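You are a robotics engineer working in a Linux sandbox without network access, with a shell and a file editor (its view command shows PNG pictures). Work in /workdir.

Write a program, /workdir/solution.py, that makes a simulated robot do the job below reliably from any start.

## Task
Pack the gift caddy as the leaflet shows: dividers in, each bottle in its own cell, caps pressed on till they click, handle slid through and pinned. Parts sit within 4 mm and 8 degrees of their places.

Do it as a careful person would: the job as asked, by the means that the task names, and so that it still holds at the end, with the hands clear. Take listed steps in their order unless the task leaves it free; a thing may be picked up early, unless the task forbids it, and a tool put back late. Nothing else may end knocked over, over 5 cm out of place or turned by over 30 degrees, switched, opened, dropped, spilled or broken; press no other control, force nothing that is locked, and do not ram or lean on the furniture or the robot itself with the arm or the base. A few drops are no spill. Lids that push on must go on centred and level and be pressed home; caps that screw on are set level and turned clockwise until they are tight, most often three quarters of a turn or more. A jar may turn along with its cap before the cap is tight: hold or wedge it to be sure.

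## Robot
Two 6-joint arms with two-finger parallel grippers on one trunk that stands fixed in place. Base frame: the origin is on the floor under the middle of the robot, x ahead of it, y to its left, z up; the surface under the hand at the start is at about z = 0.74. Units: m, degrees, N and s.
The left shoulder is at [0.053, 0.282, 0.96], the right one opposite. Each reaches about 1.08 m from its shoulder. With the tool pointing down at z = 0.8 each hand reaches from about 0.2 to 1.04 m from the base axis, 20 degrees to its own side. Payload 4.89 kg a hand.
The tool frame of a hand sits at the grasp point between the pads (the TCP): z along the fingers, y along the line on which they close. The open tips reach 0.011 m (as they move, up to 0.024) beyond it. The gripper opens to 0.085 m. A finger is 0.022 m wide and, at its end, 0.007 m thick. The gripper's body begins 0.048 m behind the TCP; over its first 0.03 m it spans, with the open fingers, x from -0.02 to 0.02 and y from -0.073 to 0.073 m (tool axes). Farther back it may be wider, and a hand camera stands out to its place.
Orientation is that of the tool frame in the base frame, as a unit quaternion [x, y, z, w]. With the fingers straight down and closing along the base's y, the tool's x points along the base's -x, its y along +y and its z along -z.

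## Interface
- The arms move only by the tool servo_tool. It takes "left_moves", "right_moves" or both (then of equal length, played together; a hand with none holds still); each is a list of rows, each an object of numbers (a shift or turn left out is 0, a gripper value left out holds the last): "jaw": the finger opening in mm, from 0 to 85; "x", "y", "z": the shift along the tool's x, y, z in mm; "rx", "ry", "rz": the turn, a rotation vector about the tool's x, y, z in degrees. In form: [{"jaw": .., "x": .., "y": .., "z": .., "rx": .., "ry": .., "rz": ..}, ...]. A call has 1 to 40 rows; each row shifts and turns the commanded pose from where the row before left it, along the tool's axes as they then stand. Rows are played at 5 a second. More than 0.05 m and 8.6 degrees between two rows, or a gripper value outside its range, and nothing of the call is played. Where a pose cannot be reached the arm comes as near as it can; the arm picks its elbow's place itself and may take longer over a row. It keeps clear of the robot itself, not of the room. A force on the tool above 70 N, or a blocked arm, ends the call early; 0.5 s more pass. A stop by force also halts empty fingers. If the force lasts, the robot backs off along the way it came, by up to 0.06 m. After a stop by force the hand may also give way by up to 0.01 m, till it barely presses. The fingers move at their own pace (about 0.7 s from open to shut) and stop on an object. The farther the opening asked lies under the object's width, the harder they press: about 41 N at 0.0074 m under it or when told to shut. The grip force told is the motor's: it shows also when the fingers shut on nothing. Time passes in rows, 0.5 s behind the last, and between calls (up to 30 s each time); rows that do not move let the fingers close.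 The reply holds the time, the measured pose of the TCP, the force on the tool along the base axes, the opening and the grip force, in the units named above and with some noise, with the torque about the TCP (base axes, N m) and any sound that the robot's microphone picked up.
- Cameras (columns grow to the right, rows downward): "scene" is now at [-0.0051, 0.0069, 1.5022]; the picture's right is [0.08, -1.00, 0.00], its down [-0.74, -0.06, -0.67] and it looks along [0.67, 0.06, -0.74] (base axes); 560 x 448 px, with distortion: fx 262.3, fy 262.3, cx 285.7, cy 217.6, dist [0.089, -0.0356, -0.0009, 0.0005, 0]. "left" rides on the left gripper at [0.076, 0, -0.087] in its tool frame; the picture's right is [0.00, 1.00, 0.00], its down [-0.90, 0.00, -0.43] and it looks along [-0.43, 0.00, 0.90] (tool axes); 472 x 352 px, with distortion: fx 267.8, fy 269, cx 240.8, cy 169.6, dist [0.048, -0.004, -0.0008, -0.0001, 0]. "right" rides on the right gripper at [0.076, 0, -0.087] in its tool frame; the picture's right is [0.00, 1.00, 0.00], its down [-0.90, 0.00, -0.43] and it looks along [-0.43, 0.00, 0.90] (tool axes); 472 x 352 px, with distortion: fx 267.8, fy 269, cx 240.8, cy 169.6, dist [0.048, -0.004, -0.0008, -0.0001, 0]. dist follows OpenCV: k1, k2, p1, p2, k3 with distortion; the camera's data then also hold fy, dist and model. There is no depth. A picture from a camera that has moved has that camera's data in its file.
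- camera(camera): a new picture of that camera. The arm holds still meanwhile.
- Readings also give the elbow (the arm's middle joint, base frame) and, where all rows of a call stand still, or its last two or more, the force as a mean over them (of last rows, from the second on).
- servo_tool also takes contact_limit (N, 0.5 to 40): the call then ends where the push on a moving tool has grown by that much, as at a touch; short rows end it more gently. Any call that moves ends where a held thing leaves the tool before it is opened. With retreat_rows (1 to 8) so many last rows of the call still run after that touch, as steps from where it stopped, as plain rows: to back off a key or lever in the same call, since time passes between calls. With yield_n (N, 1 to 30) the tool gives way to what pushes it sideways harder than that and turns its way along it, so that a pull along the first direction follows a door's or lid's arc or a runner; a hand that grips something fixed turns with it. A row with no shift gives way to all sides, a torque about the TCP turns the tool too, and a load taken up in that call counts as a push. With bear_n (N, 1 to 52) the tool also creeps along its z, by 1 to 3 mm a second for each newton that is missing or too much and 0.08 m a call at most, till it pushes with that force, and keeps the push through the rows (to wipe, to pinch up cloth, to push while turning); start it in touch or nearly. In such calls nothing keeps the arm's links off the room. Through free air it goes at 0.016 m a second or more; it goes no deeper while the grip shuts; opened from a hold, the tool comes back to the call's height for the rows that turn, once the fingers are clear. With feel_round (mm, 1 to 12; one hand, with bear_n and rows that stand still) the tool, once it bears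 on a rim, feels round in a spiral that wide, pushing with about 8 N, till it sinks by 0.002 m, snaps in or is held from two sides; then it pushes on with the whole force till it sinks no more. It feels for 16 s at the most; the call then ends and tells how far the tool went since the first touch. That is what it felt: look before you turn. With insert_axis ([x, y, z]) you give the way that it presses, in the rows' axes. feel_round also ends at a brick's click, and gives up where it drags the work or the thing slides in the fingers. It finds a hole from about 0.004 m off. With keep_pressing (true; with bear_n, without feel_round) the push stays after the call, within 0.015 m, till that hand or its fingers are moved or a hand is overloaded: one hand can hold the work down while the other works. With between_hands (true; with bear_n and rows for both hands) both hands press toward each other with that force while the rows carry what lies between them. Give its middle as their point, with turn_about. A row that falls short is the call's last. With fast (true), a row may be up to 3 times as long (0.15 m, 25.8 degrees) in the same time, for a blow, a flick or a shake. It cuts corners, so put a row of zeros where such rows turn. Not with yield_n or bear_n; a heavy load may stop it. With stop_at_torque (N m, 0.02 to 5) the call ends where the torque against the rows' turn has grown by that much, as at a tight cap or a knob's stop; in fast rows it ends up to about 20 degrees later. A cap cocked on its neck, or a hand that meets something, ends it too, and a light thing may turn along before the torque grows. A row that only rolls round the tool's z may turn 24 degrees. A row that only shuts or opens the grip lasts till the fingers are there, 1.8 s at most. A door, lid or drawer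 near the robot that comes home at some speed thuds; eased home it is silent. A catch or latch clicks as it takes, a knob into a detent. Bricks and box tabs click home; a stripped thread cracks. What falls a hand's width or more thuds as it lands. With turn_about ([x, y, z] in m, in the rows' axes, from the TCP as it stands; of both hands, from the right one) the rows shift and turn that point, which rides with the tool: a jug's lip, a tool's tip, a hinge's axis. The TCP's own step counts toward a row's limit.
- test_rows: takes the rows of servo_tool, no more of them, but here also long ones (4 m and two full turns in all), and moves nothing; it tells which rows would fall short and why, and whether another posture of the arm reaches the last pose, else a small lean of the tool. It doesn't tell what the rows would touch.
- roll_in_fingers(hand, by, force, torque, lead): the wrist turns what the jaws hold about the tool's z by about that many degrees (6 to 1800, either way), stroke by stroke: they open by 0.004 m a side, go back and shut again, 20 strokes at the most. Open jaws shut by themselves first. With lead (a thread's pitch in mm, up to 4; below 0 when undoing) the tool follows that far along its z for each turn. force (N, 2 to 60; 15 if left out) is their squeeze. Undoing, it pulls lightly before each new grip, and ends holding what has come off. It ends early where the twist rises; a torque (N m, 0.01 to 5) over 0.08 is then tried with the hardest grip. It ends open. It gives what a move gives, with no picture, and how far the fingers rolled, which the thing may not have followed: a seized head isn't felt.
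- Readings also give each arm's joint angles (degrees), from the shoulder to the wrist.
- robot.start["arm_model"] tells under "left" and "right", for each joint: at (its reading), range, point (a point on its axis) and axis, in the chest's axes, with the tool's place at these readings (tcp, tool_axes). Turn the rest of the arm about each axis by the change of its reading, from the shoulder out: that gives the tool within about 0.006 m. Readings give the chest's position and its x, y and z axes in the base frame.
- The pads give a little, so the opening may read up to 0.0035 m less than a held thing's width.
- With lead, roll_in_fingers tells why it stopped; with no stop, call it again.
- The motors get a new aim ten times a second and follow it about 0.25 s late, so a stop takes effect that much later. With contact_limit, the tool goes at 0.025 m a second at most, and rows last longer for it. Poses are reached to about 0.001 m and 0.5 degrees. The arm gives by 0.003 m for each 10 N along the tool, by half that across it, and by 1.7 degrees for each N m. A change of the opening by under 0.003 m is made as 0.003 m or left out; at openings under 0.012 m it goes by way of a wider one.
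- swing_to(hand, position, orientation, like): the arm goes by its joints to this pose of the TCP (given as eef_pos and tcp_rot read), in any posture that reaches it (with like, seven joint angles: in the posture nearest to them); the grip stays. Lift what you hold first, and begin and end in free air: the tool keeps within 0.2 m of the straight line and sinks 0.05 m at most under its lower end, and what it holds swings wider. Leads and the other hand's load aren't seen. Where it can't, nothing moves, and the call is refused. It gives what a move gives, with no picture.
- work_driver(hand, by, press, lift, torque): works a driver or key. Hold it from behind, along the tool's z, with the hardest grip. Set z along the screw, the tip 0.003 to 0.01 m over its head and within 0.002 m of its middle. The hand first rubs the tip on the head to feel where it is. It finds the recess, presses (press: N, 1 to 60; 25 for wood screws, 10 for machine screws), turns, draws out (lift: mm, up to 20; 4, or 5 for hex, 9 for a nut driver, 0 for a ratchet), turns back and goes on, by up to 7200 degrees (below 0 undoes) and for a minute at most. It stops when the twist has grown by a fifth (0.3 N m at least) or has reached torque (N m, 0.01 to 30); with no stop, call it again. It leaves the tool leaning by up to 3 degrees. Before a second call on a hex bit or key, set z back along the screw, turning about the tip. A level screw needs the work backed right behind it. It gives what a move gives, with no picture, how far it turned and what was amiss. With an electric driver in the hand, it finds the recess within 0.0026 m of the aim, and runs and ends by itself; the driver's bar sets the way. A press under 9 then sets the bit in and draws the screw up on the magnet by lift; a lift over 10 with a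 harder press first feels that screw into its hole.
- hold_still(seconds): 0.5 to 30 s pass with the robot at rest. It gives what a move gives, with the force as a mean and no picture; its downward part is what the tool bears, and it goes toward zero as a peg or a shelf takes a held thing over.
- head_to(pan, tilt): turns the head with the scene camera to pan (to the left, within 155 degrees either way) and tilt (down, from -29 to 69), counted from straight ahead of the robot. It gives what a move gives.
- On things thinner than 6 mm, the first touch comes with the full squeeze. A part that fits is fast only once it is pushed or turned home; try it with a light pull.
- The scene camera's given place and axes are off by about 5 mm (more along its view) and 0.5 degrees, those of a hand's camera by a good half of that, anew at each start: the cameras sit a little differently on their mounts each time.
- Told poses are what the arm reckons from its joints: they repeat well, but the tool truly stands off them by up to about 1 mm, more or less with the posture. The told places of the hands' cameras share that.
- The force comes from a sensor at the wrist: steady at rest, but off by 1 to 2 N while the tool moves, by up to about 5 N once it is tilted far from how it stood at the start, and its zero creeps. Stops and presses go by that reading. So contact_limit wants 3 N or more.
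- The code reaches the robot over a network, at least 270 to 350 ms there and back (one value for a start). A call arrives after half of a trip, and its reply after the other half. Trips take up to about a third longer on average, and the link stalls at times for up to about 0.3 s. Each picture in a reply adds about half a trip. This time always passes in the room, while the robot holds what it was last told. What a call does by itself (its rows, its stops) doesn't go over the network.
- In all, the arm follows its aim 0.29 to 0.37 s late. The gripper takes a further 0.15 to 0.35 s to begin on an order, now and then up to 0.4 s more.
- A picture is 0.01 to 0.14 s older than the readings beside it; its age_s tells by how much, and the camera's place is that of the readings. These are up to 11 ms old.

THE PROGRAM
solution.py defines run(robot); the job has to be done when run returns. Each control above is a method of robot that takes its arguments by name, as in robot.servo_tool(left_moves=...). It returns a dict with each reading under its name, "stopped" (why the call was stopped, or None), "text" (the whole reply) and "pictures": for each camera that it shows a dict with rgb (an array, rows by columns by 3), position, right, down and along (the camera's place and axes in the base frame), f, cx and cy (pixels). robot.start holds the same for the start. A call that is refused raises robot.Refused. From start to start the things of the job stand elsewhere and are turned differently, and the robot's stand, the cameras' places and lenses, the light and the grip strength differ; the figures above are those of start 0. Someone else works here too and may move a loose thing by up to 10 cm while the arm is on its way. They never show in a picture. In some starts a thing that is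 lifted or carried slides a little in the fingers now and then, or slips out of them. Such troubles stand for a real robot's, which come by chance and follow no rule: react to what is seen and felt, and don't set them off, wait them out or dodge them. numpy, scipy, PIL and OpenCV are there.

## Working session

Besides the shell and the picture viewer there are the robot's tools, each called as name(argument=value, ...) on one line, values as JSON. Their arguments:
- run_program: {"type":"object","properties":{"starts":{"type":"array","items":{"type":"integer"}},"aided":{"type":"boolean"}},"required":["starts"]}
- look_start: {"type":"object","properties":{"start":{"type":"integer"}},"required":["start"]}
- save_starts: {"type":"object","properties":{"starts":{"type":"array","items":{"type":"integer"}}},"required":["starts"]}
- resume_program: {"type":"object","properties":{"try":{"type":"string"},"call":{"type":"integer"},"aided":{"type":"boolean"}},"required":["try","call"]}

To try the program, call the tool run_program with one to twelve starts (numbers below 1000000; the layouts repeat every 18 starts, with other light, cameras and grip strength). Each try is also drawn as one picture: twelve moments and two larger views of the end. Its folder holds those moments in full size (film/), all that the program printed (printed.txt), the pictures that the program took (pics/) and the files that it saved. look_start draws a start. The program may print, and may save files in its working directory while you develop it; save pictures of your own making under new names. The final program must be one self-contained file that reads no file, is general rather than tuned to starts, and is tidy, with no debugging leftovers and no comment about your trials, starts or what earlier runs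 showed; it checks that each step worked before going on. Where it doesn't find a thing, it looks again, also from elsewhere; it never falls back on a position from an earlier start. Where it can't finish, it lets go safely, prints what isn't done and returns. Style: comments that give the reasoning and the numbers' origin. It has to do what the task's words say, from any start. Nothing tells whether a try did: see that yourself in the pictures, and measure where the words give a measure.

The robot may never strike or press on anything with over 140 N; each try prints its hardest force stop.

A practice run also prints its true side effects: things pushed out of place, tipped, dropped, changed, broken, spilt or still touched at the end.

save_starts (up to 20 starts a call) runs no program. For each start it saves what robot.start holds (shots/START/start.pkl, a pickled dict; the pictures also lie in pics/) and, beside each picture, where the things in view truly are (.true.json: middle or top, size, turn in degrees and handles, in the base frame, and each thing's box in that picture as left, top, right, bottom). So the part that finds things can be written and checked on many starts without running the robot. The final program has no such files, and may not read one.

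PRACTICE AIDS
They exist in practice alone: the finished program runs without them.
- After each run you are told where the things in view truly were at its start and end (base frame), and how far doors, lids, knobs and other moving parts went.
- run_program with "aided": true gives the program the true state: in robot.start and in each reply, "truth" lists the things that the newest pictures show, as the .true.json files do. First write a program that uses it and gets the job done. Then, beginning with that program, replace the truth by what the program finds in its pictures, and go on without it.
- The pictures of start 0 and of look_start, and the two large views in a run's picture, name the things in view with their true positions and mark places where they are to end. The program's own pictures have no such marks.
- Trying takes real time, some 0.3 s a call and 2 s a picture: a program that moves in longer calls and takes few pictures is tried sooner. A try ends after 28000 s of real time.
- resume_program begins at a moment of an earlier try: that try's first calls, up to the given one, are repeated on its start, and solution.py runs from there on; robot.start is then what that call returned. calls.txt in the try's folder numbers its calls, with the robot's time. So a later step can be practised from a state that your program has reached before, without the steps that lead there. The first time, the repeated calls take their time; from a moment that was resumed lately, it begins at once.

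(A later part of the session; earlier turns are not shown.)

```bash
cd /workdir && cat src/75_planner.py; sed -n 1,270p src/80_job.py
```

```text
# ---------------------------------------------------------------------------
# Choosing hands, grips and places
# ---------------------------------------------------------------------------

class Planner(Workshop):

    HOVER = 60.0   # from this far above a grip the camera has the part in its middle
    OPENING = 16.0  # the jaws come down this much wider than the part

    def nearest_arms(self, pose):
        return sorted((arm for arm in self.arms if not arm.load),
                      key=lambda arm: -arm.side * (pose[1, 3] - self.MIDDLE))

    def best_pick(self, arm, part, pose, grip, obstacles):
        """Of the sides from which a part at `pose` can be taken, the roomiest: (room, its pose)."""
        best, jaw = (-90.0, None), round(grip.width + self.OPENING)
        for twin in part.kind.twins:
            tool = pose @ twin @ grip.pose
            # The fingers lean 53 degrees at most, and close within 8 of level but on a leaning divider.
            handy = tool[2, 2] < -0.6 and (abs(tool[2, 1]) < 0.14 or part in self.scene.dividers)
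            if handy and place(tool, hand_shape(jaw).corners)[:, 2].min() > TABLE:
                room = self.comfort(arm, [tool, drawn_back(tool, self.HOVER)], jaw, obstacles)
                # Of equally roomy ones, that with the camera toward the robot turns the wrist least.
                best = max(best, (min(room, 20.0) - tool[0, 0], pose @ twin), key=lambda option: option[0])
        return best

    def best_seat(self, arm, part, grip, obstacles):
        """Of the ways round that a part may go in, the one with most room: (room, seat)."""
        best = (-90.0, None)
        for twin in part.kind.twins:
            poses = [pose @ grip.pose for pose in part.way_in(part.seat @ twin)[::-1]]
            if poses[0][2, 2] < -0.5:
                room = self.comfort(arm, poses, round(grip.width + part.kind.play), obstacles)
                best = max(best, (room, part.seat @ twin), key=lambda option: option[0])
        return best

    def roomiest_seat(self, part):
        """(room, seat, arm, grip) for the best way to put a part in, wherever it comes from."""
        obstacles = self.scene.obstacles(part)
        return max((self.best_seat(arm, part, grip, obstacles) + (arm, grip)
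                    for arm in self.arms for grip in part.kind.grips), key=lambda way: way[0])

    def plan(self, part, pose, room=2.0):
        """(arm, grip, pose, seat) with which a part at `pose` can be taken, with `room`, and packed; or None."""
        obstacles = self.scene.obstacles(part)
        most, best = 2.0, None
        for arm, grip in itertools.product(self.nearest_arms(pose), part.kind.grips):
            taking, turned = self.best_pick(arm, part, pose, grip, obstacles)
            if taking > max(most, room):
                seating, seat = self.best_seat(arm, part, grip, obstacles)
                if min(taking, seating) > most:
                    most, best = min(taking, seating) + 0.5, (arm, grip, turned, seat)
                if most > 7.0:
                    break
        note("plan", part.name, round(most, 1), best and best[0].name)  #dev
        return best

    def lookouts(self, arm, part, grip):
        """Poses from which the other hand sees this one put a part in from the side, the best first."""
        watcher = self.other(arm)
        way = part.way_in(part.seat)
        gate = way[len(part.kind.way) - 1]
        tools = [pose @ grip.pose for pose in (gate, way[-1], way[0])]
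        obstacles = self.scene.obstacles(part)
        for tool in tools:
            joints = arm.kinematics.posture(tool)
            obstacles.add_arm(arm, tool, arm.joints if joints is None else joints)
        edges = place(gate, part.kind.shape.edges[:, 0])
        edges = edges[:: len(edges) // 60]
        target = (edges.mean(0) + place(self.scene.caddy.pose, (0, 0, 110))) / 2.0
        screens = self.scene.bodies(part) + [(hand_shape(arm.jaw), tools[0])]
        options = []
        for yaw, dip, distance in itertools.product(range(0, 360, 15), (25, 40), (280, 340, 400)):
            pose = watcher.aimed(target, yaw, dip, distance)
            eye = (pose @ watcher.mount)[:3, 3]
            across = abs(unit(edges.mean(0) - eye) @ tools[0][:3, 1])
            if across > 0.35:
                hidden = np.any([shape.hides(place(inverse(at), eye), place(inverse(at), edges), 1.0)
                                 for shape, at in screens], axis=0)
                options.append((across * (1.0 - hidden.mean()) * 280.0 / distance, pose))
        for worth, pose in sorted(options, key=lambda option: -option[0]):
            # The setback may have been that the arms were in each other's way.
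            if worth > 0.2 and self.comfort(watcher, [pose], 85, obstacles) > (35.0 if self.setbacks else 22.0):
                note("lookout", round(worth, 2))  #dev
                yield pose

    def serves(self, station, moved, spare=10.0):
        """Whether the rest of the job can be done with the caddy there and these parts moved."""
        scene = self.scene
        # Both arms bring bottles, so both must reach all cells with some range to spare.
        for arm, x in itertools.product(self.arms, (-GABLE_IN, GABLE_IN)):
            over = station @ shift(x, 0, 260.0) @ turn(z=-heading(station)) @ pointing_down()
            if arm.kinematics.margin(arm.kinematics.posture(over)) < spare:
                return False
        with scene.supposing({scene.caddy: station, **moved}):
            for part in [scene.pin, scene.handle] + scene.dividers[::-1]:
                # Only the dividers go in while the bottles still stand about.
                gone = scene.dividers if part in scene.dividers else scene.dividers + scene.bottles + scene.caps
                # The room between the gables is the same everywhere; all else needs some to spare.
                obstacles = scene.obstacles(part, scene.caddy, *gone)
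                with scene.supposing({scene.handle: station @ scene.handle.seat}):
                    if not part.done and self.best_seat(self.arms[0], part, part.kind.grips[0], obstacles)[0] < spare:
                        return False
        return True

    def picks(self, part):
        """(arm, grip, room, its pose) for each way to lift a part as it lies, the roomiest first."""
        obstacles = self.scene.obstacles(part)
        picks = [(arm, grip) + self.best_pick(arm, part, part.pose, grip, obstacles)
                 for grip in (*part.kind.raising, *part.kind.spare) for arm in self.nearest_arms(part.pose)]
        picks = sorted((pick for pick in picks if pick[2] > 3.0), key=lambda pick: -min(pick[2], 12.0))
        if not picks:
            raise Failed(f"no hand can take the {part.name} where it is")
        return picks

    def meeting(self, giver):
        """How a hand can pass a divider to the other: (its tool's pose, the divider's, the other's grip).

        If it is in the way of the grip for packing, the other hand takes the far end, to pass it back.
        """
        part, held, taker = giver.load, inverse(giver.hold), self.other(giver)
        for grip, yaw, twin in itertools.product(part.kind.grips + part.kind.spare[-2:],
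                                                 (0, 25, -25, 50, -50), part.kind.twins):
            # Well above the caddy, both hands lean alike, each toward its own shoulder.
            taken, pose = twin @ grip.pose, np.eye(4)
            axes = unit(np.array([taken[:3, 2] - held[:3, 2], taken[:3, 2] + held[:3, 2]]))
            pose[:3, :3] = Rotation.align_vectors([(0, giver.side, 0), (0, 0, -1)], axes)[0].as_matrix()
            pose = on_table(600.0, 0.0, yaw, 290.0) @ pose
            joints = giver.kinematics.posture(pose @ held)
            if giver.kinematics.margin(joints) > 10.0:
                obstacles = self.scene.obstacles(part).add_arm(giver, pose @ held, joints, loaded=False)
                tools = [pose @ taken, drawn_back(pose @ taken, self.HOVER)]
                if self.comfort(taker, tools, round(grip.width + self.OPENING), obstacles) > 18.0:
                    return pose @ held, pose @ twin, grip
        raise Failed(f"the hands have no room to pass the {part.name}")

    def carriers(self, part):
        """A function that tells how a part can be carried to a goal: (arm, grip, from, to) or None."""
        picks = self.picks(part)

        def carrier(goal):
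            around = self.scene.obstacles(part)
            for arm, grip, _, pose in picks:
                room, turned = self.best_pick(arm, part, goal, grip, around)
                if room > 6.0:
                    return arm, grip, pose, turned
            return None

        return carrier

    def choose_station(self):
        """A good place for the caddy, and the parts that stand in its way there."""
        scene = self.scene
        carrier = self.carriers(scene.caddy)
        movable = [part for part in scene.bottles + scene.caps + [scene.pin]
                   if part.pose is not None and part.holder is None]
        shoulders = np.array([arm.kinematics.points[0, :2] for arm in self.arms])

        def trouble(x, y, yaw):
            """Handiest is the middle of the table, within 800 mm of both shoulders, the label toward them."""
            stretch = max(np.hypot(*(shoulders - (x, y)).T).max() - 800.0, 0.0)
            return math.hypot(x - 660, y - self.MIDDLE) + 0.5 * abs(wrap(yaw + 90)) + 30.0 * stretch

        for station in scene.free_places(scene.caddy, np.eye(4), trouble, movable):
            in_the_way = {part: None for part in movable if apart((CADDY, station), part.body) < 18.0}
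            if self.serves(station, in_the_way):
                with scene.supposing(in_the_way):
                    if carrier(station):
                        return station, in_the_way
        raise Failed("there is no room to work round the caddy")


# ---------------------------------------------------------------------------
# Handling the parts
# ---------------------------------------------------------------------------

class Handler(Planner):

    # -- seeing

    def see_where_it_lies(self, part, view):
        """Correct a part's place from close by; tells by how much."""
        before = part.pose
        # A divider in the rack is seen edge-on, the rack itself plainly.
        anchor = part.holder or part
        fit = self.scene.fit_on_table(anchor, [view], 8.0)
        if fit.share < anchor.kind.shows:
            anchor.pose = None
            raise Failed(f"the {anchor.name} is not where it was")
        anchor.pose = fit.pose
        if anchor is not part:
            part.pose = self.scene.fit(part, [view], (0.5, 1.5, 0, 0, 0, 1)).pose
        if part.kind is CAP_KIND and wrong_way_round(part.pose, view):
            part.pose = part.pose @ shift(z=CAP_HEIGHT) @ turn(y=180.0)
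            raise Failed("a cap lies the other way round")
        return max(gap(before, part.pose))

    def see_askew(self, arm, part):
        """Measure a divider that may be tilted in any way, from close by and from three sides."""
        other, middle, views = self.other(arm), part.pose @ shift(z=DIVIDER_HEIGHT / 2), []
        obstacles = self.scene.obstacles().add_arm(other, other.pose, other.joints)
        for dip, yaw in itertools.product((60, 35), (0, 45, -45, 90, -90, 135, -135)):
            pose = arm.aimed(middle[:3, 3], yaw, dip, 240.0)
            new = len(views) < 3 and all((pose @ arm.mount)[:3, 2] @ view.pose[:3, 2] < 0.85 for view in views)
            if new and self.comfort(arm, [pose], 85, obstacles) > 20.0 and self.route(arm, pose, 85.0):
                self.travel(arm, pose, 85.0)
                views.append(arm.look())
                views[-1].hands.append((hand_shape(other.jaw), other.pose))
        for slack in ((4, 4, 4, 7, 5, 4), (2, 2, 2, 3, 2, 2)):
            fit = self.scene.fit(part, views, slack, middle)
            if fit.share < 0.5:
                raise Failed(f"the {part.name} is not where it was")
            part.pose = fit.pose

    def caddy_in(self, view, slack):
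        # Height and tilt are left a little free: they take up the arm's own errors.
        fit = self.scene.fit(self.scene.caddy, [view], (slack, slack, slack / 3, 0.4, 0.4, slack / 1.5))
        return fit if fit.share > 0.55 else None

    def views_of_caddy(self, arm, watcher, slack=6.0):
        """A picture from each hand; the caddy in both ties the second to the first."""
        caddy, views = self.scene.caddy, [arm.look()]
        fit = self.caddy_in(views[0], slack)
        if fit is None:
            raise Failed("the caddy is not where it was")
        # A mere glimpse shows that it is still there, but gets its heading wrong by half a degree.
        if fit.count > 70:
            caddy.pose = fit.pose
        if watcher:
            view = watcher.look()
            view.hands.append((hand_shape(arm.jaw), arm.pose))
            fit = self.caddy_in(view, 6.0)
            if fit is not None:
                view.pose = caddy.pose @ inverse(fit.pose) @ view.pose
                views.append(view)
        return views

    def see_load(self, arm, views):
        """Measure how the part sits in the fingers: it can shift and swing only between the pads."""
        part, pads = arm.load, arm.pose @ shift(z=reach_of_tips(arm.jaw) - 8.0)
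        give, slide = 1.0 if len(views) > 1 else 0.3, 6.0 + 3.0 * self.setbacks
        near = self.scene.fit(part, views, (give, 0.3, give, 0.15, 0.15, 0.15), pads)
        # A slide in the fingers is believed only if it fits plainly better.
        far = self.scene.fit(part, views, (slide / 2, 0.3, slide, 0.3, slide, 0.3), pads, raised(part.pose, -3.0))
        fit = far if far.share > near.share + 0.2 / len(views) else near
        if fit.share < min(part.kind.shows, 0.5):
            raise Failed(f"the {part.name} has shifted in the fingers")
        part.pose = fit.pose
        note("    hold vs grip", six(arm.hold @ arm.grip.pose))  #dev

    # -- taking and leaving

    def close_on(self, arm, part, grip):
        tool = part.pose @ grip.pose
        arm.move(drawn_back(tool, 32.0))
        if arm.feel([tool], 10.0):
            raise Failed(f"the fingers met something beside the {part.name}")
        arm.set_jaw(0.0)
        note("  grasp", six(inverse(tool) @ arm.pose), "w", round(arm.width, 1), arm.force)  #dev
        # The pads give, so the opening may read up to 3.5 mm less than the width.
        if not max(grip.width - 4.0, 0.5 * grip.width) < arm.width < grip.width + 2.0:
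            arm.set_jaw(grip.width + self.OPENING)
            raise Failed(f"the fingers missed the {part.name}")
        # The pads centre the part between them; along them it stays as it stood.
        miss = (inverse(tool) @ arm.pose)[:3, 3]
        arm.load, arm.grip = part, grip
        part.holder, part.local = arm, shift(-miss[0], 0.0, -miss[2]) @ inverse(grip.pose)

    def grasp(self, arm, part, grip):
        """Look at a part from close by, then take it and lift it clear."""
        self.make_room(arm)
        for _ in range(3):
            self.travel(arm, drawn_back(part.pose @ grip.pose, self.HOVER), grip.width + self.OPENING)
            if self.scene.askew(part) or self.see_where_it_lies(part, arm.look()) < 4.0:
                break
        self.close_on(arm, part, grip)
        # Even the full caddy weighs less than this limit.
        if arm.feel([raised(arm.pose, 25.0)], 18.0):
            self.release(arm, None, None)
            raise Failed(f"the {part.name} is caught on something")

    def release(self, arm, holder, pose):
        part, arm.load = arm.load, None
        part.put(holder, pose)
        arm.set_jaw(arm.grip.width + part.kind.play)

    def put_down(self, arm, pose):
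        self.travel(arm, raised(pose, 20.0) @ inverse(arm.hold))
        # If the picture is of no help, the touch will do.
        with contextlib.suppress(Failed):
            self.see_load(arm, [arm.look()])
        arm.feel([raised(pose, height) @ inverse(arm.hold) for height in (10.0, -3.0)], 4.0, 2.0)
        note("  down", six(inverse(pose) @ arm.load.pose), arm.force)  #dev
        self.release(arm, None, pose)
        arm.move(raised(arm.pose, self.HOVER))

    def places_near(self, part, rest, trouble=lambda x, y: 0.0):
        x0, y0 = part.pose[:2, 3]
        return itertools.islice(self.scene.free_places(
            part, rest, lambda x, y, yaw: math.hypot(x - x0, y - y0) + trouble(x, y)), 1500)

    def relocate(self, part, good, places=None):
        """Carry a part to the nearest place that is `good` and that a hand can manage."""
        carrier = self.carriers(part)
        for goal in places or self.places_near(part, part.kind.rest):
            way = good(goal) and carrier(goal)
            if way:
                arm, grip, part.pose, goal = way
                note("relocate", part.name, goal[:2, 3], round(heading(goal)), arm.name)  #dev
                self.grasp(arm, part, grip)
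                self.put_down(arm, goal)
                self.see_where_it_lies(part, arm.look())
                return
        raise Failed(f"the {part.name} cannot be brought to a better place")

    def lay_ready(self, part):
        """Unless a fallen part lies so that a hand can stand it up, lay it so."""
        obstacles = self.scene.obstacles(part)

        def room(pose):
            return max(self.best_pick(arm, part, pose, grip, obstacles)[0]
                       for arm in self.arms for grip in part.kind.raising)

        if room(part.pose) < 5.0:
            self.relocate(part, lambda pose: room(pose) > 10.0, self.places_near(part, part.kind.lying))

    def hand_over(self, giver):
        part, taker = giver.load, self.other(giver)
        tool, pose, grip = self.meeting(giver)
        note("hand over", giver.name, grip in part.kind.grips)  #dev
        part.local = inverse(tool) @ pose
        self.make_room(giver)
        self.travel(giver, tool)
        self.see_askew(taker, part)
        # The room between the hands was planned with 18 mm to spare: 4 degrees at the wrist.
        if max(gap(pose, part.pose)) > 4.0:
            return
        self.travel(taker, drawn_back(part.pose @ grip.pose, self.HOVER), grip.width + self.OPENING)
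        self.close_on(taker, part, grip)
        giver.load = None
        giver.set_jaw(giver.grip.width + self.OPENING)
        giver.move(giver.pose @ shift(z=-self.HOVER))

    def set_aside(self, arm):
        """Put the load on the table, away from the caddy: someone may have moved that by 100 mm."""
        part, caddy = arm.load, self.scene.caddy
        obstacles, berth = self.scene.obstacles(part), 0.0 if part is caddy else 300.0
        x0, y0 = caddy.pose[:2, 3]
        # A fallen part that is held from the side cannot be stood up in that grip.
        rest = part.kind.lying if part.kind.raising and arm.grip.pose[2, 2] > -0.5 else part.kind.rest
        for goal in self.places_near(part, rest, lambda x, y: 4.0 * max(berth - math.hypot(x - x0, y - y0), 0.0)):
            room, goal = self.best_pick(arm, part, goal, arm.grip, obstacles)
            if room > 8.0 and self.route(arm, raised(goal, 20.0) @ inverse(arm.hold)):
                note("set aside", part.name, goal[:2, 3], round(heading(goal)), arm.name)  #dev
                self.put_down(arm, goal)
                return
        raise Failed(f"there is no place for the {part.name}")

    def settle_caddy(self):
        """Unless the hands have room round the caddy as it stands, bring it to where they have."""
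        scene = self.scene
        if scene.caddy.pose is None:
            raise Failed("the caddy is not to be seen")
        if self.serves(scene.caddy.pose, {}, 6.0):
            return
        station, in_the_way = self.choose_station()
        for part in list(in_the_way):
            self.relocate(part, lambda pose: apart((CADDY, station), (part.kind.shape, pose)) > 40.0
                          and self.serves(station, {**in_the_way, part: pose}))
            del in_the_way[part]
        self.relocate(scene.caddy, lambda pose: True, [station])

    # -- packing

    def post_watcher(self, arm, part, grip):
        """Bring the other hand's camera round to the side, if it is needed and has room."""
        watcher = self.other(arm)
        if part.kind.watched:
            for pose in itertools.islice(self.lookouts(arm, part, grip), 6):
                with contextlib.suppress(Failed):
                    self.travel(watcher, pose, 85.0)
                    return watcher
            self.park(watcher)
        return None

    def align(self, arm, watcher, slack):
        """Look at the load and at what takes it; gives the tool's poses on the way in."""
        part, scene = arm.load, self.scene
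        views = self.views_of_caddy(arm, watcher, slack)
        if part.base is not scene.caddy:
            fit = scene.fit(part.base, views, (2, 2, 0.5, 0, 0, 0))
            # If hardly any of it is in sight, it is where it was measured when it went in.
            if fit.expected > 25:
                if fit.share < 0.5:
                    raise Failed(f"the {part.base.name} is not in its place")
                part.base.pose = fit.pose
        self.see_load(arm, views)
        note("  off", six(inverse(part.base.pose @ part.seat) @ part.pose))  #dev
        tools = [pose @ inverse(arm.hold) for pose in part.way_in(part.seat)]
        obstacles = scene.obstacles(part)
        if min(obstacles.gap(hand_shape(arm.jaw), tool) for tool in tools) < 0.0:
            raise Failed(f"the hand has no room to put the {part.name} in")
        return tools

    def push_home(self, arm, tools, search):
        """Slide the load from the gate through its entry; tells whether it got in."""
        part = arm.load
        inward = unit((tools[-1] - tools[-2])[:3, 3])
        tools = tools[:-1] + [shift(*(part.kind.beyond * inward)) @ tools[-1]]
        # Slowly where it enters and where it ends, so that a stop comes in time.
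        steps = [3.0] + [2.0] * (len(tools) - 3) + [5.0, 2.0]
        poses = [pose for a, b, step in zip([arm.pose] + tools, tools, steps) for pose in line(a, b, step)]
        for _ in range(5):
            before = part.short_by
            stopped = arm.play(poses, contact_limit=part.kind.push)
            note("  end", six(inverse(part.base.pose @ part.seat) @ part.pose), arm.force)  #dev
            if not stopped or part.short_by < 3.0:
                break
            poses = poses[min(range(len(poses)), key=lambda k: sum(gap(poses[k], arm.pose))):]
            # A mere graze lets it go on at the next push.
            if part.short_by > before - 1.5:
                if not search:
                    break
                search, start = False, arm.pose
                arm.play([arm.pose] * 2, bear_n=10.0, feel_round=4.0,
                         insert_axis=(inward @ arm.pose[:3, :3]).tolist())
                moved = (arm.pose - start)[:3, 3]
                poses = [shift(*(moved - inward * (moved @ inward))) @ pose for pose in poses
                         if (pose - arm.pose)[:3, 3] @ inward > 0.0] or [arm.pose]
                note("  felt", moved)  #dev
        # Far beyond its seat, it has gone past the hole.
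        return -8.0 < part.short_by < part.kind.enough

    def slide(self, arm, swing, short_by, step):
        """Slide the handle, swung by so much about the near gable's hole, till it is `short_by` from home."""
        part, middle = arm.load, (GABLE_IN + GABLE_OUT) / 2.0
        seat = part.base.pose @ part.seat
        attitude = shift(*-seat[:3, 3]) @ seat @ turn(0.0, *swing)
        for _ in range(8):
            # At a stop the hand gives way to the hole, and so shows where that really is.
```

```bash
cd /workdir && sed -n 271,520p src/80_job.py; cat dev/harness.py dev/resume.py
```

```text
            before = part.short_by
            hole = place(part.pose, (before - middle, 0.0, 0.0))
            goal = shift(*hole) @ attitude @ shift(x=middle - short_by) @ inverse(arm.hold)
            stopped = arm.feel([goal], part.kind.push, step)
            note("  end", six(inverse(seat) @ part.pose), arm.force)  #dev
            if not stopped or abs(part.short_by - before) < 1.5 or part.short_by < 3.0:
                return

    def thread(self, arm, tools):
        """Put the handle from the gate through both gables; tells whether its tip got into the far one."""
        part = arm.load
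        if arm.feel(tools[:2], part.kind.push, 2.0):
            return False
        # The tip meets the far gable 32 mm from home.  Its taper finds the hole from 3 mm off,
        # and a swing of 1.3 degrees moves it as far.
        for swing in ((0, 0), (1.3, 0), (-1.3, 0), (0, 1.3), (0, -1.3), (1, 1), (-1, -1), (1, -1), (-1, 1)):
            self.slide(arm, swing, 38.0, 5.0)
            self.slide(arm, swing, -part.kind.beyond, 2.0)
            if part.short_by < part.kind.enough:
                return True
        self.slide(arm, (0, 0), 167.0, 5.0)
        return False

    def back_out(self, arm, tools):
        """Take the load out the way it came, so gently that the caddy (3.5 N) stays down."""
        for _ in range(3):
            nearest = min(range(len(tools)), key=lambda k: sum(gap(tools[k], arm.pose)))
            if not arm.feel(tools[max(nearest - 1, 1):0:-1], 4.0):
                arm.move(tools[0])
                return
        part = arm.load
        self.release(arm, None, None)
        raise Failed(f"the {part.name} is stuck")

    def insert(self, arm, watcher):
        part, kind = arm.load, arm.load.kind
        gate = len(kind.way) - 1
        for attempt in range(4):
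            tools = self.align(arm, watcher, 6.0)
            arm.move(*tools[:2])
            try:
                if not arm.feel(tools[2:gate + 1], 8.0):
                    # At the gate a cap hides the bottle's mouth, and a second look adds nothing.
                    # For the others it shows little of the caddy, which is given little slack.
                    if kind is not CAP_KIND:
                        tools = self.align(arm, watcher, 2.0)
                    # What has to find a round hole may feel for it, once looking alone has failed.
                    search = attempt > 0 and kind in (CAP_KIND, PIN_KIND)
                    if (self.thread(arm, tools[gate:]) if kind is HANDLE_KIND
                            else self.push_home(arm, tools[gate:], search)):
                        self.release(arm, part.base, part.base.pose @ part.seat)
                        arm.move(shift(*(-4.0 * part.pose[:3, :3] @ kind.inward)) @ raised(arm.pose, self.HOVER))
                        return
            finally:
                if arm.load:
                    self.back_out(arm, tools)
        raise Failed(f"the {part.name} does not go in")

    def see_seated(self, arm, part, watcher):
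        """Measure a part that has been let go in its place; tells how far it stands proud."""
        views = self.views_of_caddy(arm, watcher)
        fit = self.scene.fit_in_seat(part, views)
        if fit.share < part.kind.shows:
            part.put(None, None)
            raise Failed(f"the {part.name} is not in its place")
        part.pose = fit.pose
        note("  seated", part.name, six(inverse(part.base.pose @ part.seat) @ part.pose))  #dev
        return part.short_by

    def press(self, arm, part, force):
        """Press a part home with the shut fingertips: in the grip the pads slide from 25 N on."""
        inward, crown = part.pose[:3, :3] @ part.kind.inward, place(part.pose, part.kind.crown)
        # The hand keeps the attitude in which it brought the part, as that has room.
        above, tips = arm.pose, place(arm.pose, np.r_[pad(0.0, -1), pad(0.0, 1)])
        tips = tips[tips[:, 2] < tips[:, 2].min() + 8.0]
        foremost = tips[tips @ inward > (tips @ inward).max() - 1.0].mean(0)

        def at(depth):
            return shift(*(crown - foremost + depth * inward)) @ above

        arm.move(at(-40.0), jaw=0.0)
        arm.move(at(-8.0))
        rest = arm.force
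        arm.feel([at(max(part.short_by, 0.0) + 4.0)], min(force, 8.0), 2.0)
        # The arm gives, so that each of these steps adds only some 4 to 8 N.
        for _ in range(14):
            pushed = (rest - arm.force) @ inward
            note("  press", round((arm.pose - at(0))[:3, 3] @ inward, 1), arm.force, arm.clicked)  #dev
            if arm.clicked or force <= 8.0 or pushed > force:
                break
            arm.feel([shift(*(2.5 * inward)) @ arm.pose], 20.0, 1.5)
        arm.move(at(-20.0), above)


# ---------------------------------------------------------------------------
# The job
# ---------------------------------------------------------------------------

class Packer(Handler):

    ATTEMPTS = 6

    def fetch(self, part):
        """Take a part so that it can be packed, moving it or the caddy first if need be."""
        if self.scene.askew(part):
            arm = self.nearest_arms(part.pose)[0]
            self.make_room(arm)
            self.see_askew(arm, part)
        plan = self.plan(part, part.pose)
        if plan is None:
            # The full caddy weighs 13 N and is hard to hold, so it is moved only at need.
            if self.roomiest_seat(part)[0] <= 2.0:
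                self.settle_caddy()
            if part in self.scene.dividers and self.plan(part, part.pose) is None:
                arm, grip, _, part.pose = self.picks(part)[0]
                note("pick up", arm.name, part.kind.spare.index(grip))  #dev
                self.grasp(arm, part, grip)
                self.reconsider(part)
                return
            if part.kind.raising and part.pose[2, 2] < 0.9:
                self.lay_ready(part)
            if self.plan(part, part.pose) is None:
                self.relocate(part, lambda pose: self.plan(part, pose, 6.0))
            plan = self.plan(part, part.pose)
        if plan is None:
            raise Failed(f"no hand can pack the {part.name}")
        arm, grip, part.pose, part.seat = plan
        self.grasp(arm, part, grip)

    def reconsider(self, part):
        """Find the way in for a divider that was picked up anyhow, or kept in the hand through a setback."""
        for _ in range(5):
            arm = part.holder
            if arm.grip in part.kind.grips:
                break
            self.hand_over(arm)
        else:
            raise Failed(f"the {part.name} cannot be passed to the other hand")
        if self.best_seat(arm, part, arm.grip, self.scene.obstacles(part))[0] <= 2.0:
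            self.settle_caddy()
        room, seat = self.best_seat(arm, part, arm.grip, self.scene.obstacles(part))
        if room <= 2.0:
            raise Failed(f"the hand has no room to put the {part.name} in")
        part.seat = seat
        self.make_room(arm)

    def bring(self, part):
        """Put a part in; gives the hand that did it and the one that watches."""
        if part.holder in self.arms:
            self.reconsider(part)
        else:
            self.fetch(part)
        arm, part.tried = part.holder, True
        self.travel(arm, part.way_in(part.seat)[0] @ inverse(arm.hold))
        watcher = self.post_watcher(arm, part, arm.grip)
        self.insert(arm, watcher)
        return arm, watcher

    def revisit(self, part):
        """Go back over a part that is in its place already, but has not been checked or pressed."""
        _, seat, arm, grip = self.roomiest_seat(part)
        if seat is None:
            raise Failed(f"no hand can reach the {part.name}")
        part.seat = seat
        self.make_room(arm)
        self.travel(arm, raised(part.way_in(seat)[-1] @ grip.pose, self.HOVER), grip.width + part.kind.play)
        return arm, self.post_watcher(arm, part, grip)

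    def choose_cap(self, part):
        """Caps are all alike, so one that has fallen or is hemmed in is left till the others are gone."""
        for other in [part] + self.scene.caps:
            if other.holder is None and other.pose is not None:
                part.pose, other.pose = other.pose, part.pose
                if self.plan(part, part.pose):
                    return
                part.pose, other.pose = other.pose, part.pose

    def pack(self, part):
        if part.kind is CAP_KIND and part.holder is None:
            self.choose_cap(part)
        for thing in (part.base, part):
            if thing.pose is None:
                raise Failed(f"the {thing.name} is not to be seen")
        arm, watcher = self.revisit(part) if part.holder is part.base else self.bring(part)
        proud = self.see_seated(arm, part, watcher)
        if part.kind is CAP_KIND:
            # Push fits take up to 45 N.
            self.press(arm, part, 52.0)
            if not any(arm.clicked for arm in self.arms):
                raise Failed("a cap does not click")
        else:
            if proud > 1.5 and part.kind.crown:
                self.press(arm, part, part.kind.push)
                proud = self.see_seated(arm, part, watcher)
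            # The job allows 4 mm; a little is kept back for the measurement.
            if proud > 3.5:
                raise Failed(f"the {part.name} is not right home")
        part.done = True

    def clear_hands(self, keep=()):
        """Put down what is held, but for the parts to `keep`, and take both hands out of the way."""
        for arm in self.arms:
            if not self.route(arm, self.parking(arm)):
                arm.feel([raised(arm.pose, self.HOVER)], 8.0)
        for arm in self.arms:
            if arm.load and arm.load not in keep:
                self.make_room(arm)
                self.set_aside(arm)
        self.make_room(self.arms[0])
        self.park(self.arms[0])

    def persist(self, step):
        """Do a step; after each setback, look at everything anew and try again."""
        for arm in self.arms:
            arm.clicked = False
        for self.setbacks in range(self.ATTEMPTS):
            try:
                if self.setbacks:
                    # A divider would not stand on the table.
                    self.clear_hands(keep=self.scene.dividers)
                    self.survey()
                return step()
            except (Failed, self.robot.Refused) as trouble:
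                print(f"Setback: {trouble}.")
                note("TROUBLE", trouble)  #dev
                dev_look(self)  #dev
        raise Failed(f"a step failed {self.ATTEMPTS} times")

    def steps(self):
        packing = [functools.partial(self.pack, part) for part in self.scene.parts if part.base]
        # If the caddy has been moved meanwhile, it is best carried back before the bottles are in.
        return [self.survey, self.settle_caddy, *packing[:3], self.settle_caddy, *packing[3:], self.clear_hands]


def run(robot):
    packer = Packer(robot)
    try:
        for step in packer.steps():
            checkpoint(packer)  #dev
            packer.persist(step)
    except Failed as trouble:
        print(f"Giving up, as {trouble}.")
        with contextlib.suppress(Failed, robot.Refused):
            packer.clear_hands()
    undone = [part.name for part in packer.scene.parts if part.base and not part.done]
    print("Not packed: " + ", ".join(undone) + "." if undone else "The caddy is packed.")


# ======================= development harness =======================
import pickle, time, os, re, io, base64, traceback
from PIL import Image, ImageDraw
np.set_printoptions(suppress=True, linewidth=200, precision=1)
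DEV = dict(calls=0, t=0.0, fits=0, truth=None, log=[])
def six(T): return np.r_[T[:3, 3], rotvec(T)]
def note(*a):
    if 'file' not in DEV: DEV['file'] = open('log.txt', 'w')
    print(f"[{DEV['calls']} {DEV['t']:.0f}s]", *a, flush=True, file=DEV['file'])
def checkpoint(packer):
    number = DEV['step'] = DEV.get('step', -1) + 1
    note('=== step', number)
    robots = [packer.robot] + [a.robot for a in packer.arms]
    packer.robot = packer.arms[0].robot = packer.arms[1].robot = None
    try: pickle.dump(dump(packer), open(f"state{number:02d}_call{DEV['calls']}.pkl", 'wb'))
    finally: packer.robot, packer.arms[0].robot, packer.arms[1].robot = robots
def dump(packer):
    S = packer.scene
    return dict(arms=[{k: v for k, v in vars(a).items() if k in ('told_mount', 'mount', 'gains')} for a in packer.arms],
                parts=[dict(local=p.local, seat=p.seat, done=p.done, tried=p.tried, holder=p.holder and S.parts.index(p.holder)) for p in S.parts], backdrop=S.backdrop, top=S.top)
def restore(packer, d):
    S = packer.scene
    for a, v in zip(packer.arms, d['arms']): vars(a).update(v)
    for p, v in zip(S.parts, d['parts']): vars(p).update(v); p.holder = None if v['holder'] is None else S.parts[v['holder']]
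    S.backdrop, S.top = d['backdrop'], d['top']
def sounds(text): return [l for l in text.split('\n') if not re.match(r'(t:|stopped in|(left|right)[_ ](eef|tcp|wrist|grip|joint|elbow|mean)|chest|head|truth|(left|right) joints)', l)]
def draw_fit(f, k=0, size=(330, 270), pad=18):
    o = f.outlines[k]; hits = f.hits[sum(len(q.points) for q in f.outlines[:k]):][:len(o.points)] if f.count else np.zeros(len(o.points), bool)
    uv = o.view.project(place(f.pose, o.points)); h, w = o.view.rgb.shape[:2]
    x0, y0 = np.maximum(uv.min(0) - pad, 0).astype(int); x1, y1 = np.minimum(uv.max(0) + pad, (w, h)).astype(int)
    s = min(size[0] / (x1 - x0), size[1] / (y1 - y0))
    im = Image.fromarray(o.view.rgb[y0:y1, x0:x1]).resize((int((x1 - x0) * s), int((y1 - y0) * s)), Image.BICUBIC); d = ImageDraw.Draw(im)
    for (u, v), k in zip((uv - (x0, y0) + .5) * s, hits): d.rectangle([u - .5, v - .5, u + .5, v + .5], fill=(0, 255, 0) if k else (255, 0, 0))
    d.text((2, 2), f"#{DEV['fits']} {f.share:.2f}", fill=(255, 255, 0))
    return im
def show(part, fit):
    DEV['fits'] += 1
    note(f"    fit{DEV['fits']} {part.name} {fit.share:.2f}/{fit.count} moved", six(inverse(part.pose) @ fit.pose), 'spread', fit.spread)
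    try:
        os.makedirs('fits', exist_ok=True); ims = [draw_fit(fit, k) for k in range(len(fit.outlines))]
        W = Image.new('RGB', (sum(i.width for i in ims), max(i.height for i in ims)))
        for k, i in enumerate(ims): W.paste(i, (sum(j.width for j in ims[:k]), 0))
        W.save(f"fits/{DEV['fits']:03d}.png")
    except Exception as e: pass
class Spy:
    def __init__(self, robot): self.robot, self.start, self.Refused = robot, robot.start, robot.Refused; DEV['log'].append(('start', {}, robot.start))
    def __getattr__(self, name):
        def call(**kw):
            DEV['calls'] += 1
            r = getattr(self.robot, name)(**kw); DEV['t'] = r.get('t', DEV['t']); DEV['truth'] = r.get('truth', DEV['truth'])
            DEV['log'].append((name, kw, r))
            s = sounds(r.get('text', '')) if name != 'camera' else []
            if s: note('   said', s)
            return r
        return call
_run = run
def run(robot):
    try: _run(Spy(robot))
    except Exception as e: note(traceback.format_exc()); print('EXC', repr(e)[:200], 'call', DEV['calls'])
    finally:
        if not DEV.get('replay'):
            pickle.dump(DEV['log'], open('log.pkl', 'wb'))
            pickle.dump([(n, kw, {k: v for k, v in r.items() if k != 'pictures'}) for n, kw, r in DEV['log']], open('readings.pkl', 'wb'))
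def dev_look(packer):
    for c in ('left','right','scene'): packer.robot.camera(camera=c)
"""resume.py RUN STEP : build solution.py so that it goes on from that checkpoint"""
import sys,glob,pickle,base64,zlib,subprocess,re
run,step=sys.argv[1],int(sys.argv[2]); d=f'/workdir/runs/{run}'
f=glob.glob(f'{d}/state{step:02d}_call*.pkl')[0]; call=int(re.search(r'call(\d+)',f).group(1))
opts=dict(a.split('=') for a in sys.argv[3:] if '=' in a); sys.argv=[a for a in sys.argv if '=' not in a]; call=int(opts.get('call',call))
log=pickle.load(open((glob.glob(d+'/readings.pkl')+glob.glob(d+'/log.pkl')+['/workdir/runs/010_start0/log.pkl'])[0],'rb')); base=log[0][1].get('base',0)
start={k:v for k,v in log[0][2].items() if k not in('pictures','truth')}
last={k:v for k,v in [r for n,kw,r in log[:call-base+1] if 'left_eef_pos' in r][-1].items() if k not in('pictures','truth')}
blob=base64.b64encode(zlib.compress(pickle.dumps((start,last,pickle.load(open(f,'rb')))))).decode()
open('/workdir/dev/_resume.py','w').write(f'''
import zlib
def _run(robot):
    start,last,state=pickle.loads(zlib.decompress(base64.b64decode("{blob}")))
    last=robot.robot.hold_still(seconds=0.5) if {not glob.glob(d+'/*[sg].pkl')} else last
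    robot.start=dict(start,**{{k:v for k,v in last.items()}}); DEV['log'][0]=('start',dict(base={call}),robot.start); DEV['calls']={call}
    packer=Packer(robot); restore(packer,state)
    DEV['step']={step}-1
    for i in [{opts.get('lost','')}]: packer.scene.parts[i].put(None,None); packer.scene.parts[i].tried=True
    for step in packer.steps()[{step}:]:
        checkpoint(packer); packer.persist(step)
''')
subprocess.run(['python3','/workdir/dev/build.py','/workdir/dev/_resume.py']+sys.argv[3:]); print('resume',run,'call',call)
```

```bash
cd /workdir && ls runs/029_start88 runs/029_start88/film; sed -n 68,84p runs/029_start88/calls.txt | cut -c1-200; echo; sed -n 68,80p runs/027_start88/calls.txt | cut -c1-200; cat dev/calls.py; python3 dev/calls.py 029_start88 left 73 83; python3 dev/calls.py 028_start88 left 73 83; python3 dev/calls.py 027_start88 left 69 80
```

```text
runs/029_start88:
calls.txt
film
film.png
fits
log.pkl
log.txt
pics
printed.txt
readings.pkl
solution.py
state02_call73.pkl

runs/029_start88/film:
00_150s.png
01_171s.png
02_192s.png
03_244s.png
04_284s.png
05_324s.png
06_365s.png
07_407s.png
08_453s.png
09_528s.png
10_607s.png
11_652s.png
68 141.4 s camera
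69 143.2 s servo_tool
70 145.8 s servo_tool
71 147.6 s servo_tool
72 149.8 s servo_tool
73 155.4 s servo_tool
74 155.7 s camera
75 156.2 s camera
76 156.7 s camera
77 159.4 s servo_tool
78 159.7 s camera
79 160.2 s camera
80 160.6 s camera
81 164.7 s servo_tool
82 167.4 s servo_tool
83 167.8 s camera
84 168.2 s camera

68 141.4 s camera
69 143.2 s servo_tool
70 145.8 s servo_tool
71 147.6 s servo_tool
72 149.8 s servo_tool
73 152.6 s servo_tool
74 152.9 s camera
75 153.4 s camera
76 153.9 s camera
77 156.7 s servo_tool
78 159.3 s servo_tool
79 159.6 s camera
80 160.1 s camera
"""calls.py RUN hand a b : compact readings"""
import sys,pickle,numpy as np
log=pickle.load(open(f'/workdir/runs/{sys.argv[1]}/log.pkl','rb')); h=sys.argv[2]; base=log[0][1].get('base',0)
for k in range(int(sys.argv[3]),int(sys.argv[4])+1):
    n,kw,r=log[k-base]
    if n=='camera': print(k,'camera',kw['camera']); continue
    m=kw.get(h+'_moves') or []
    print(k,r['t'],len(m),'rows',{a:b for a,b in kw.items() if 'moves' not in a},np.round(np.array(r[h+'_eef_pos'])*1000,1),r[h+'_wrist_force'],r[h+'_wrist_torque'],r[h+'_grip_width'],r[h+'_gripper_force'],r.get('heard') or '',(r['stopped'] or '')[:int(sys.argv[5]) if len(sys.argv)>5 else 40])
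73 152.6 0 rows {'base': 73} [ 724.4  346.2 1024. ] [0.3, 0.6, -0.3] [-0.11, 0.05, -0.04] 0.0 29.8 thud stopped in row 8 (left hand): the held t
74 camera left
75 camera right
76 camera scene
77 159.4 8 rows {'fast': True} [ 887.2  178.4 1024.4] [-0.4, -0.1, 0.1] [0.0, -0.05, -0.01] 0.004 33.1  
78 camera left
79 camera right
80 camera scene
81 164.7 14 rows {'fast': True} [ 449.9  490.5 1080.2] [0.0, 0.7, -0.5] [-0.12, 0.01, -0.02] 0.004 32.5  
82 167.4 8 rows {'fast': True} [ 600.7  330.4 1100.5] [-0.2, -0.1, 0.5] [0.04, -0.02, -0.07] 0.0852 0.1 thud, thud 
83 camera left
73 152.6 0 rows {'base': 73} [ 724.4  346.2 1024. ] [0.3, 0.6, -0.3] [-0.11, 0.05, -0.04] 0.0 29.8 thud stopped in row 8 (left hand): the held t
74 camera left
75 camera right
76 camera scene
77 156.9 8 rows {'fast': True} [ 449.7  490.2 1079.6] [-0.5, 0.1, -0.8] [-0.02, -0.06, -0.02] 0.0 29.7  
78 159.5 8 rows {'fast': True} [ 599.7  329.5 1099.2] [0.3, -0.3, -0.5] [0.07, 0.08, -0.07] 0.0852 0.1  
79 camera left
80 camera right
81 163.2 9 rows {'fast': True} [ 600.2  330.1 1100.4] [-0.3, -0.1, -0.4] [0.01, -0.06, -0.01] 0.0852 0.1  
82 camera left
83 camera right
69 143.2 3 rows {'fast': True} [732.9 366.5 831. ] [-0.4, 1.7, -0.4] [-0.25, -0.06, -0.01] 0.0196 0.1  
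70 145.8 8 rows {'contact_limit': 10.0} [732.8 366.5 800. ] [-0.3, 1.1, -0.9] [-0.18, -0.04, 0.0] 0.0196 0.0  
71 147.6 1 rows {} [732.7 366.5 799.9] [-0.3, 1.1, -0.6] [-0.18, -0.05, -0.02] 0.004 33.6  
72 149.8 6 rows {'contact_limit': 18.0} [732.6 366.3 825.1] [0.6, 1.4, -1.3] [-0.24, 0.1, -0.06] 0.004 32.9  
73 152.6 22 rows {'fast': True} [ 724.4  346.2 1024. ] [0.3, 0.6, -0.3] [-0.11, 0.05, -0.04] 0.0 29.8 thud stopped in row 8 (left hand): the held t
74 camera left
75 camera right
76 camera scene
77 156.7 8 rows {'fast': True} [ 449.4  489.7 1079.1] [0.0, 0.2, -0.3] [-0.03, 0.01, 0.0] 0.0 30.0  
78 159.3 8 rows {'fast': True} [ 600.3  330.1 1100. ] [-0.2, -0.6, 0.0] [0.11, 0.02, -0.08] 0.0852 0.2  
79 camera left
80 camera right
```

View /workdir/runs/029_start88/film.png

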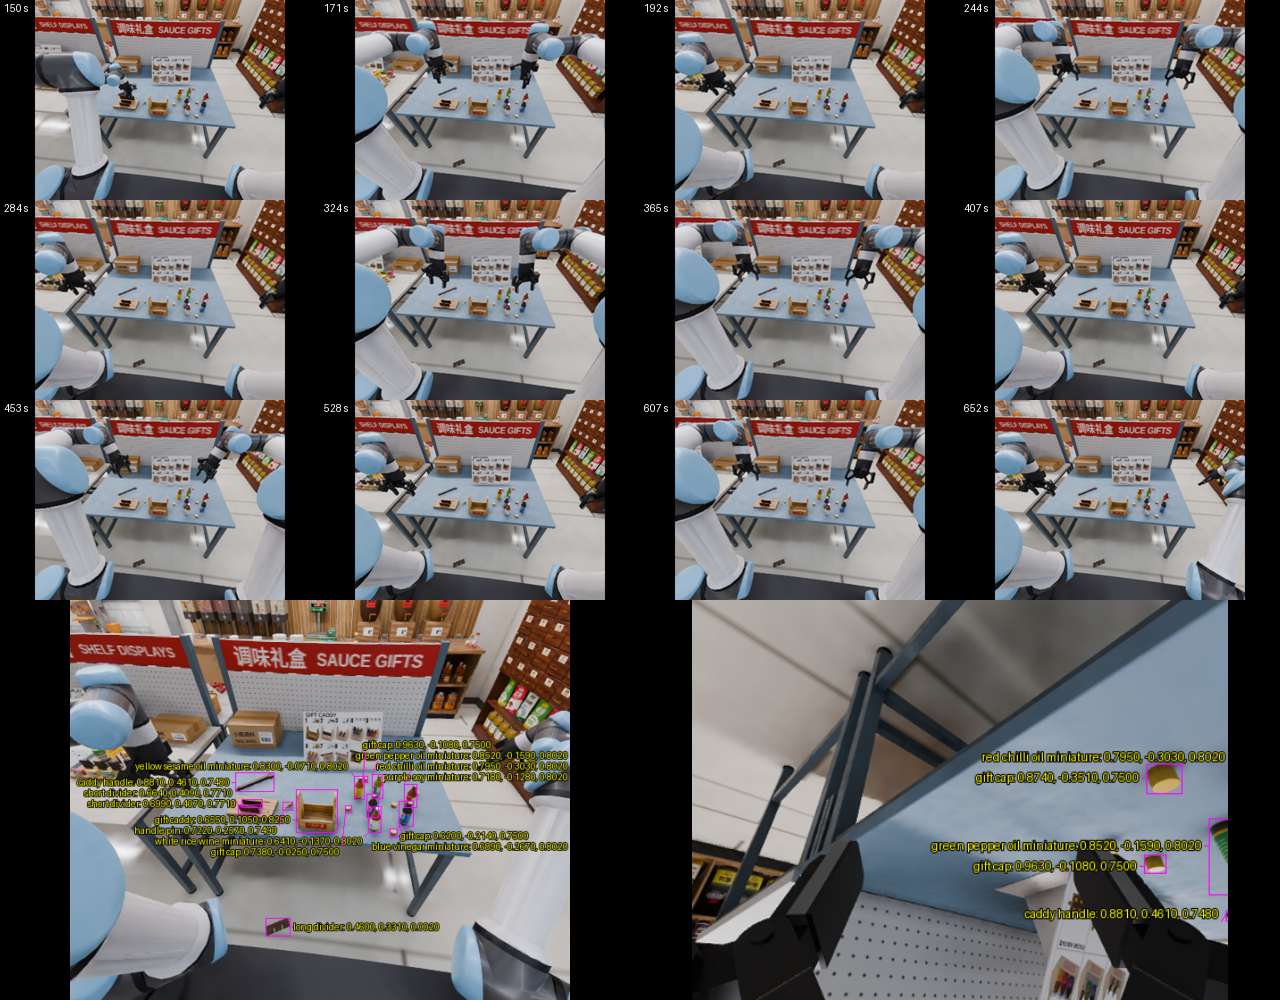

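```bash
cd /workdir; cat dev/build.py dev/x_stop.py dev/x_upside.py dev/idt.py dev/rep.py dev/mock.py; df -h /workdir | tail -1
```

```text
import glob,sys,re
src=''.join(open(f).read() for f in sorted(glob.glob('/workdir/src/*.py')))
if 'final' in sys.argv: src=''.join(l for l in src.splitlines(True) if not l.rstrip().endswith('#dev'))
else: src+=open('/workdir/dev/harness.py').read()+''.join(open(f).read() for f in sys.argv[1:])
open('/workdir/solution.py','w').write(src); compile(src,'solution.py','exec'); print(len(src.splitlines()),'lines')

_steps = Packer.steps
Packer.steps = lambda self: _steps(self)[:5] + [self.clear_hands]

_steps = Packer.steps
Packer.choose_cap = lambda self, part: None
def steps(self):
    all_ = _steps(self)
    def upend():
        cap = self.scene.caps[0]
        rest = shift(z=20) @ turn(y=180)
        try:
            raising = CAP_KIND.raising
            self.relocate(cap, lambda pose: True, self.places_near(cap, CAP_KIND.lying))
            CAP_KIND.raising = CAP_KIND.spare[-2:]
            self.lay_ready(cap)
            CAP_KIND.raising = raising
            self.relocate(cap, lambda pose: True, self.places_near(cap, rest))
        except Failed as e:
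            print('inject', e)
        note('UPENDED', six(cap.pose) if cap.pose is not None else None)
        cap.put(None, None); cap.tried = True
    return all_[:12] + [upend, all_[12], self.clear_hands]
Packer.steps = steps
from h5 import *
import json,_all
L=[]; _all.note=lambda *a:L.append(' '.join(map(str,a)))
for n in sys.argv[1:]:
    V,st=survey_views(n); S=Scene(); t=time.time(); L.clear(); sv=Survey(V); S.identify(sv)
    old=Scene()
    for p,v in zip(old.parts,st['parts']): p.local=v['local']; p.holder=None if v['holder'] is None else old.parts[v['holder']]
    d=[max([min([np.linalg.norm((p.pose-q.pose)[:3,3]) for q in old.parts if q.kind is p.kind and q.pose is not None and (p.kind is not BOTTLE_KIND or q.name==p.name)] or [999]) for p in S.parts if p.pose is not None])]
    print(n,'missing',[p.name for p in S.missing()],'maxdiff',np.round(d,1),f'{time.time()-t:.0f}s',flush=True)
    open(f'/tmp/idt_{n}.txt','w').write('\n'.join(L))
"""rep.py PREFIX : per step, what was unusual"""
import sys,glob,re,numpy as np
names=['survey','settle','long','short1','short2','settle2']+['b%d'%i for i in range(6)]+['c%d'%i for i in range(6)]+['handle','pin','clear']
num=lambda l:[float(x) for x in re.findall(r'-?\d+\.\d*',l[l.index('[',3):])]
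for d in sorted(glob.glob(f'/workdir/runs/{sys.argv[1]}*')):
    txt=open(d+'/log.txt').read(); out=[]
    for m in re.split(r'=== step ',txt)[1:]:
        L=m.split('\n'); k=int(L[0]); nm=names[k]; s=''
        ends=[num(l) for l in L if ']   end' in l]; seated=[num(l) for l in L if ']   seated' in l]; press=[l for l in L if ']   press' in l]
        holds=[num(l) for l in L if 'hold vs grip' in l]
        if len(ends)>1: s+=' ends'+str([round(e[0] if nm in('handle','pin') else e[2]) for e in ends]).replace(' ','')
        if seated and (np.abs(seated[0][:3]).max()>1.6 or len(seated)>1): s+=' seat'+str([e[:3] for e in seated]).replace(' ','')
        if press and nm[0]!='c': s+=' PRESS'
        if press and nm[0]=='c' and (len(press)>8 or 'False' in press[-1]): s+=f' press{len(press)}:{num(press[-1])[2]}'
        if holds and np.abs(holds).max()>2.2: s+=' hold'+str([round(x) for x in holds[int(np.abs(holds).max(1).argmax())]]).replace(' ','')
        if 'felt' in m: s+=' felt'
        if nm in('long','short1','short2','handle','pin') and 'lookout' not in m: s+=' blind'
        s+=''.join(' +'+l.split()[3] for l in L if '] relocate' in l)
        s+=''.join(' !!'+l.split('TROUBLE ')[1][4:30] for l in L if 'TROUBLE' in l)[:120]
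        if s: out.append(nm+':'+s)
    print(d.split('/')[-1],' | '.join(out))
"""kinematic mock with perfect sight: checks planning only.  mock.py RUN..."""
import sys,os,glob; sys.path.insert(0,'/workdir'); os.system('python3 /workdir/dev/build.py >/dev/null')
import solution
from solution import *
V='-v' in sys.argv
solution.note=(lambda *a:print(*a)) if V else (lambda *a:LOG.append(' '.join(map(str,a))))
LOG=[]
class Robot:
    class Refused(Exception): pass
    def __init__(s,start): s.start=start; s.t=0
    def servo_tool(s,**kw):
        r=dict(stopped=None,text='',heard='snap'); n=0
        for a in s.arms:
            T,j,w=a.pose,a.joints,a.width
            for row in kw.get(a.name+'_moves',[]):
                six_=[row.get(k,0) for k in('x','y','z','rx','ry','rz')]; m=3 if kw.get('fast') else 1
                assert np.linalg.norm(six_[:3])<=50*m and np.linalg.norm(six_[3:])<=8.6*m,row
                T=T@nudge(six_); j=a.kinematics.solve(T,j); n+=1
                assert j is not None and a.kinematics.margin(j)>-6,('reach',j)
                if 'jaw' in row: w=row['jaw'] if row['jaw'] else (a.want.width if hasattr(a,'want') else 0)
            J=np.zeros(7); J[a.kinematics.used]=j
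            r.update({a.name+'_eef_pos':T[:3,3]/1000,a.name+'_tcp_rot':Rotation.from_matrix(T[:3,:3]).as_quat(),a.name+'_joint angles':J,a.name+'_grip_width':w/1000,a.name+'_wrist_force':[0,0,0]})
        s.t+=n/5+1
        return r
class M(Packer):
    def see_seated(s,*a): return 0
    def see_where_it_lies(s,*a): return 0
    def views_of_caddy(s,*a): return []
    def see_load(s,*a): pass
    def close_on(s,arm,part,grip): arm.want=grip; super().close_on(arm,part,grip); del arm.want
    def persist(s,step): return step()
    def post_watcher(s,arm,part,grip):
        w=super().post_watcher(arm,part,grip)
        if w is None and part.kind.watched: s.blind.append(part.name)
        return w
Arm.look=lambda s:type('V',(),dict(hands=[],pose=s.pose@s.mount))
Scene.fit=lambda s,part,*a,**k:(len(a[0]) and a[1][0]==4 and LOG.append(f'views {len(a[0])}'),type('F',(),dict(pose=part.pose,share=1,expected=99)))[1]
def setup(name):
    d=f'/workdir/runs/{name}'; start=pickle.load(open(([f for f in (d+'/readings.pkl',d+'/log.pkl') if os.path.exists(f)]+['/workdir/runs/010_start0/log.pkl'])[0],'rb'))[0][2]
    st=pickle.load(open(glob.glob(d+'/state01*')[0],'rb')); R=Robot(start); P=M(R); R.arms=P.arms; P.blind=[]
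    if 'packed' in st['parts'][0]:
        st['parts']=[dict(local=p['pose'],holder=None) for p in st['parts']]
        for k in (2,3,4): st['parts'][k]=dict(local=inverse(st['parts'][1]['local'])@st['parts'][k]['local'],holder=1)
    restore(P,st); P.move_both([P.parking(a) for a in P.arms]); return P
if __name__=='__main__':
  for name in [a for a in sys.argv[1:] if a!='-v']:
    P=setup(name); t=time.time(); LOG.clear(); res='ok'; c0=P.scene.caddy.pose; ts=[]
    try:
        for n,step in list(enumerate(P.steps()))[1:]: t1=time.time(); step(); ts.append(time.time()-t1)
    except (Failed,AssertionError) as e: res=f'FAIL step {n}: {e!r}'[:120]+' | '+(LOG or [''])[-1]
    c=P.scene.caddy.pose
    print(name,res,'| caddy',c0[:2,3].round(),round(heading(c0)),'->',c[:2,3].round(),round(heading(c)),'moved',[l.split()[1] for l in LOG if l.startswith('reloc')],'blind',P.blind,f'cpu {time.time()-t:.0f} ({max(ts or [0]):.0f}) sim {P.robot.t:.0f}',flush=True)
/dev/vda        252G  7.6G   74G  10% /
```

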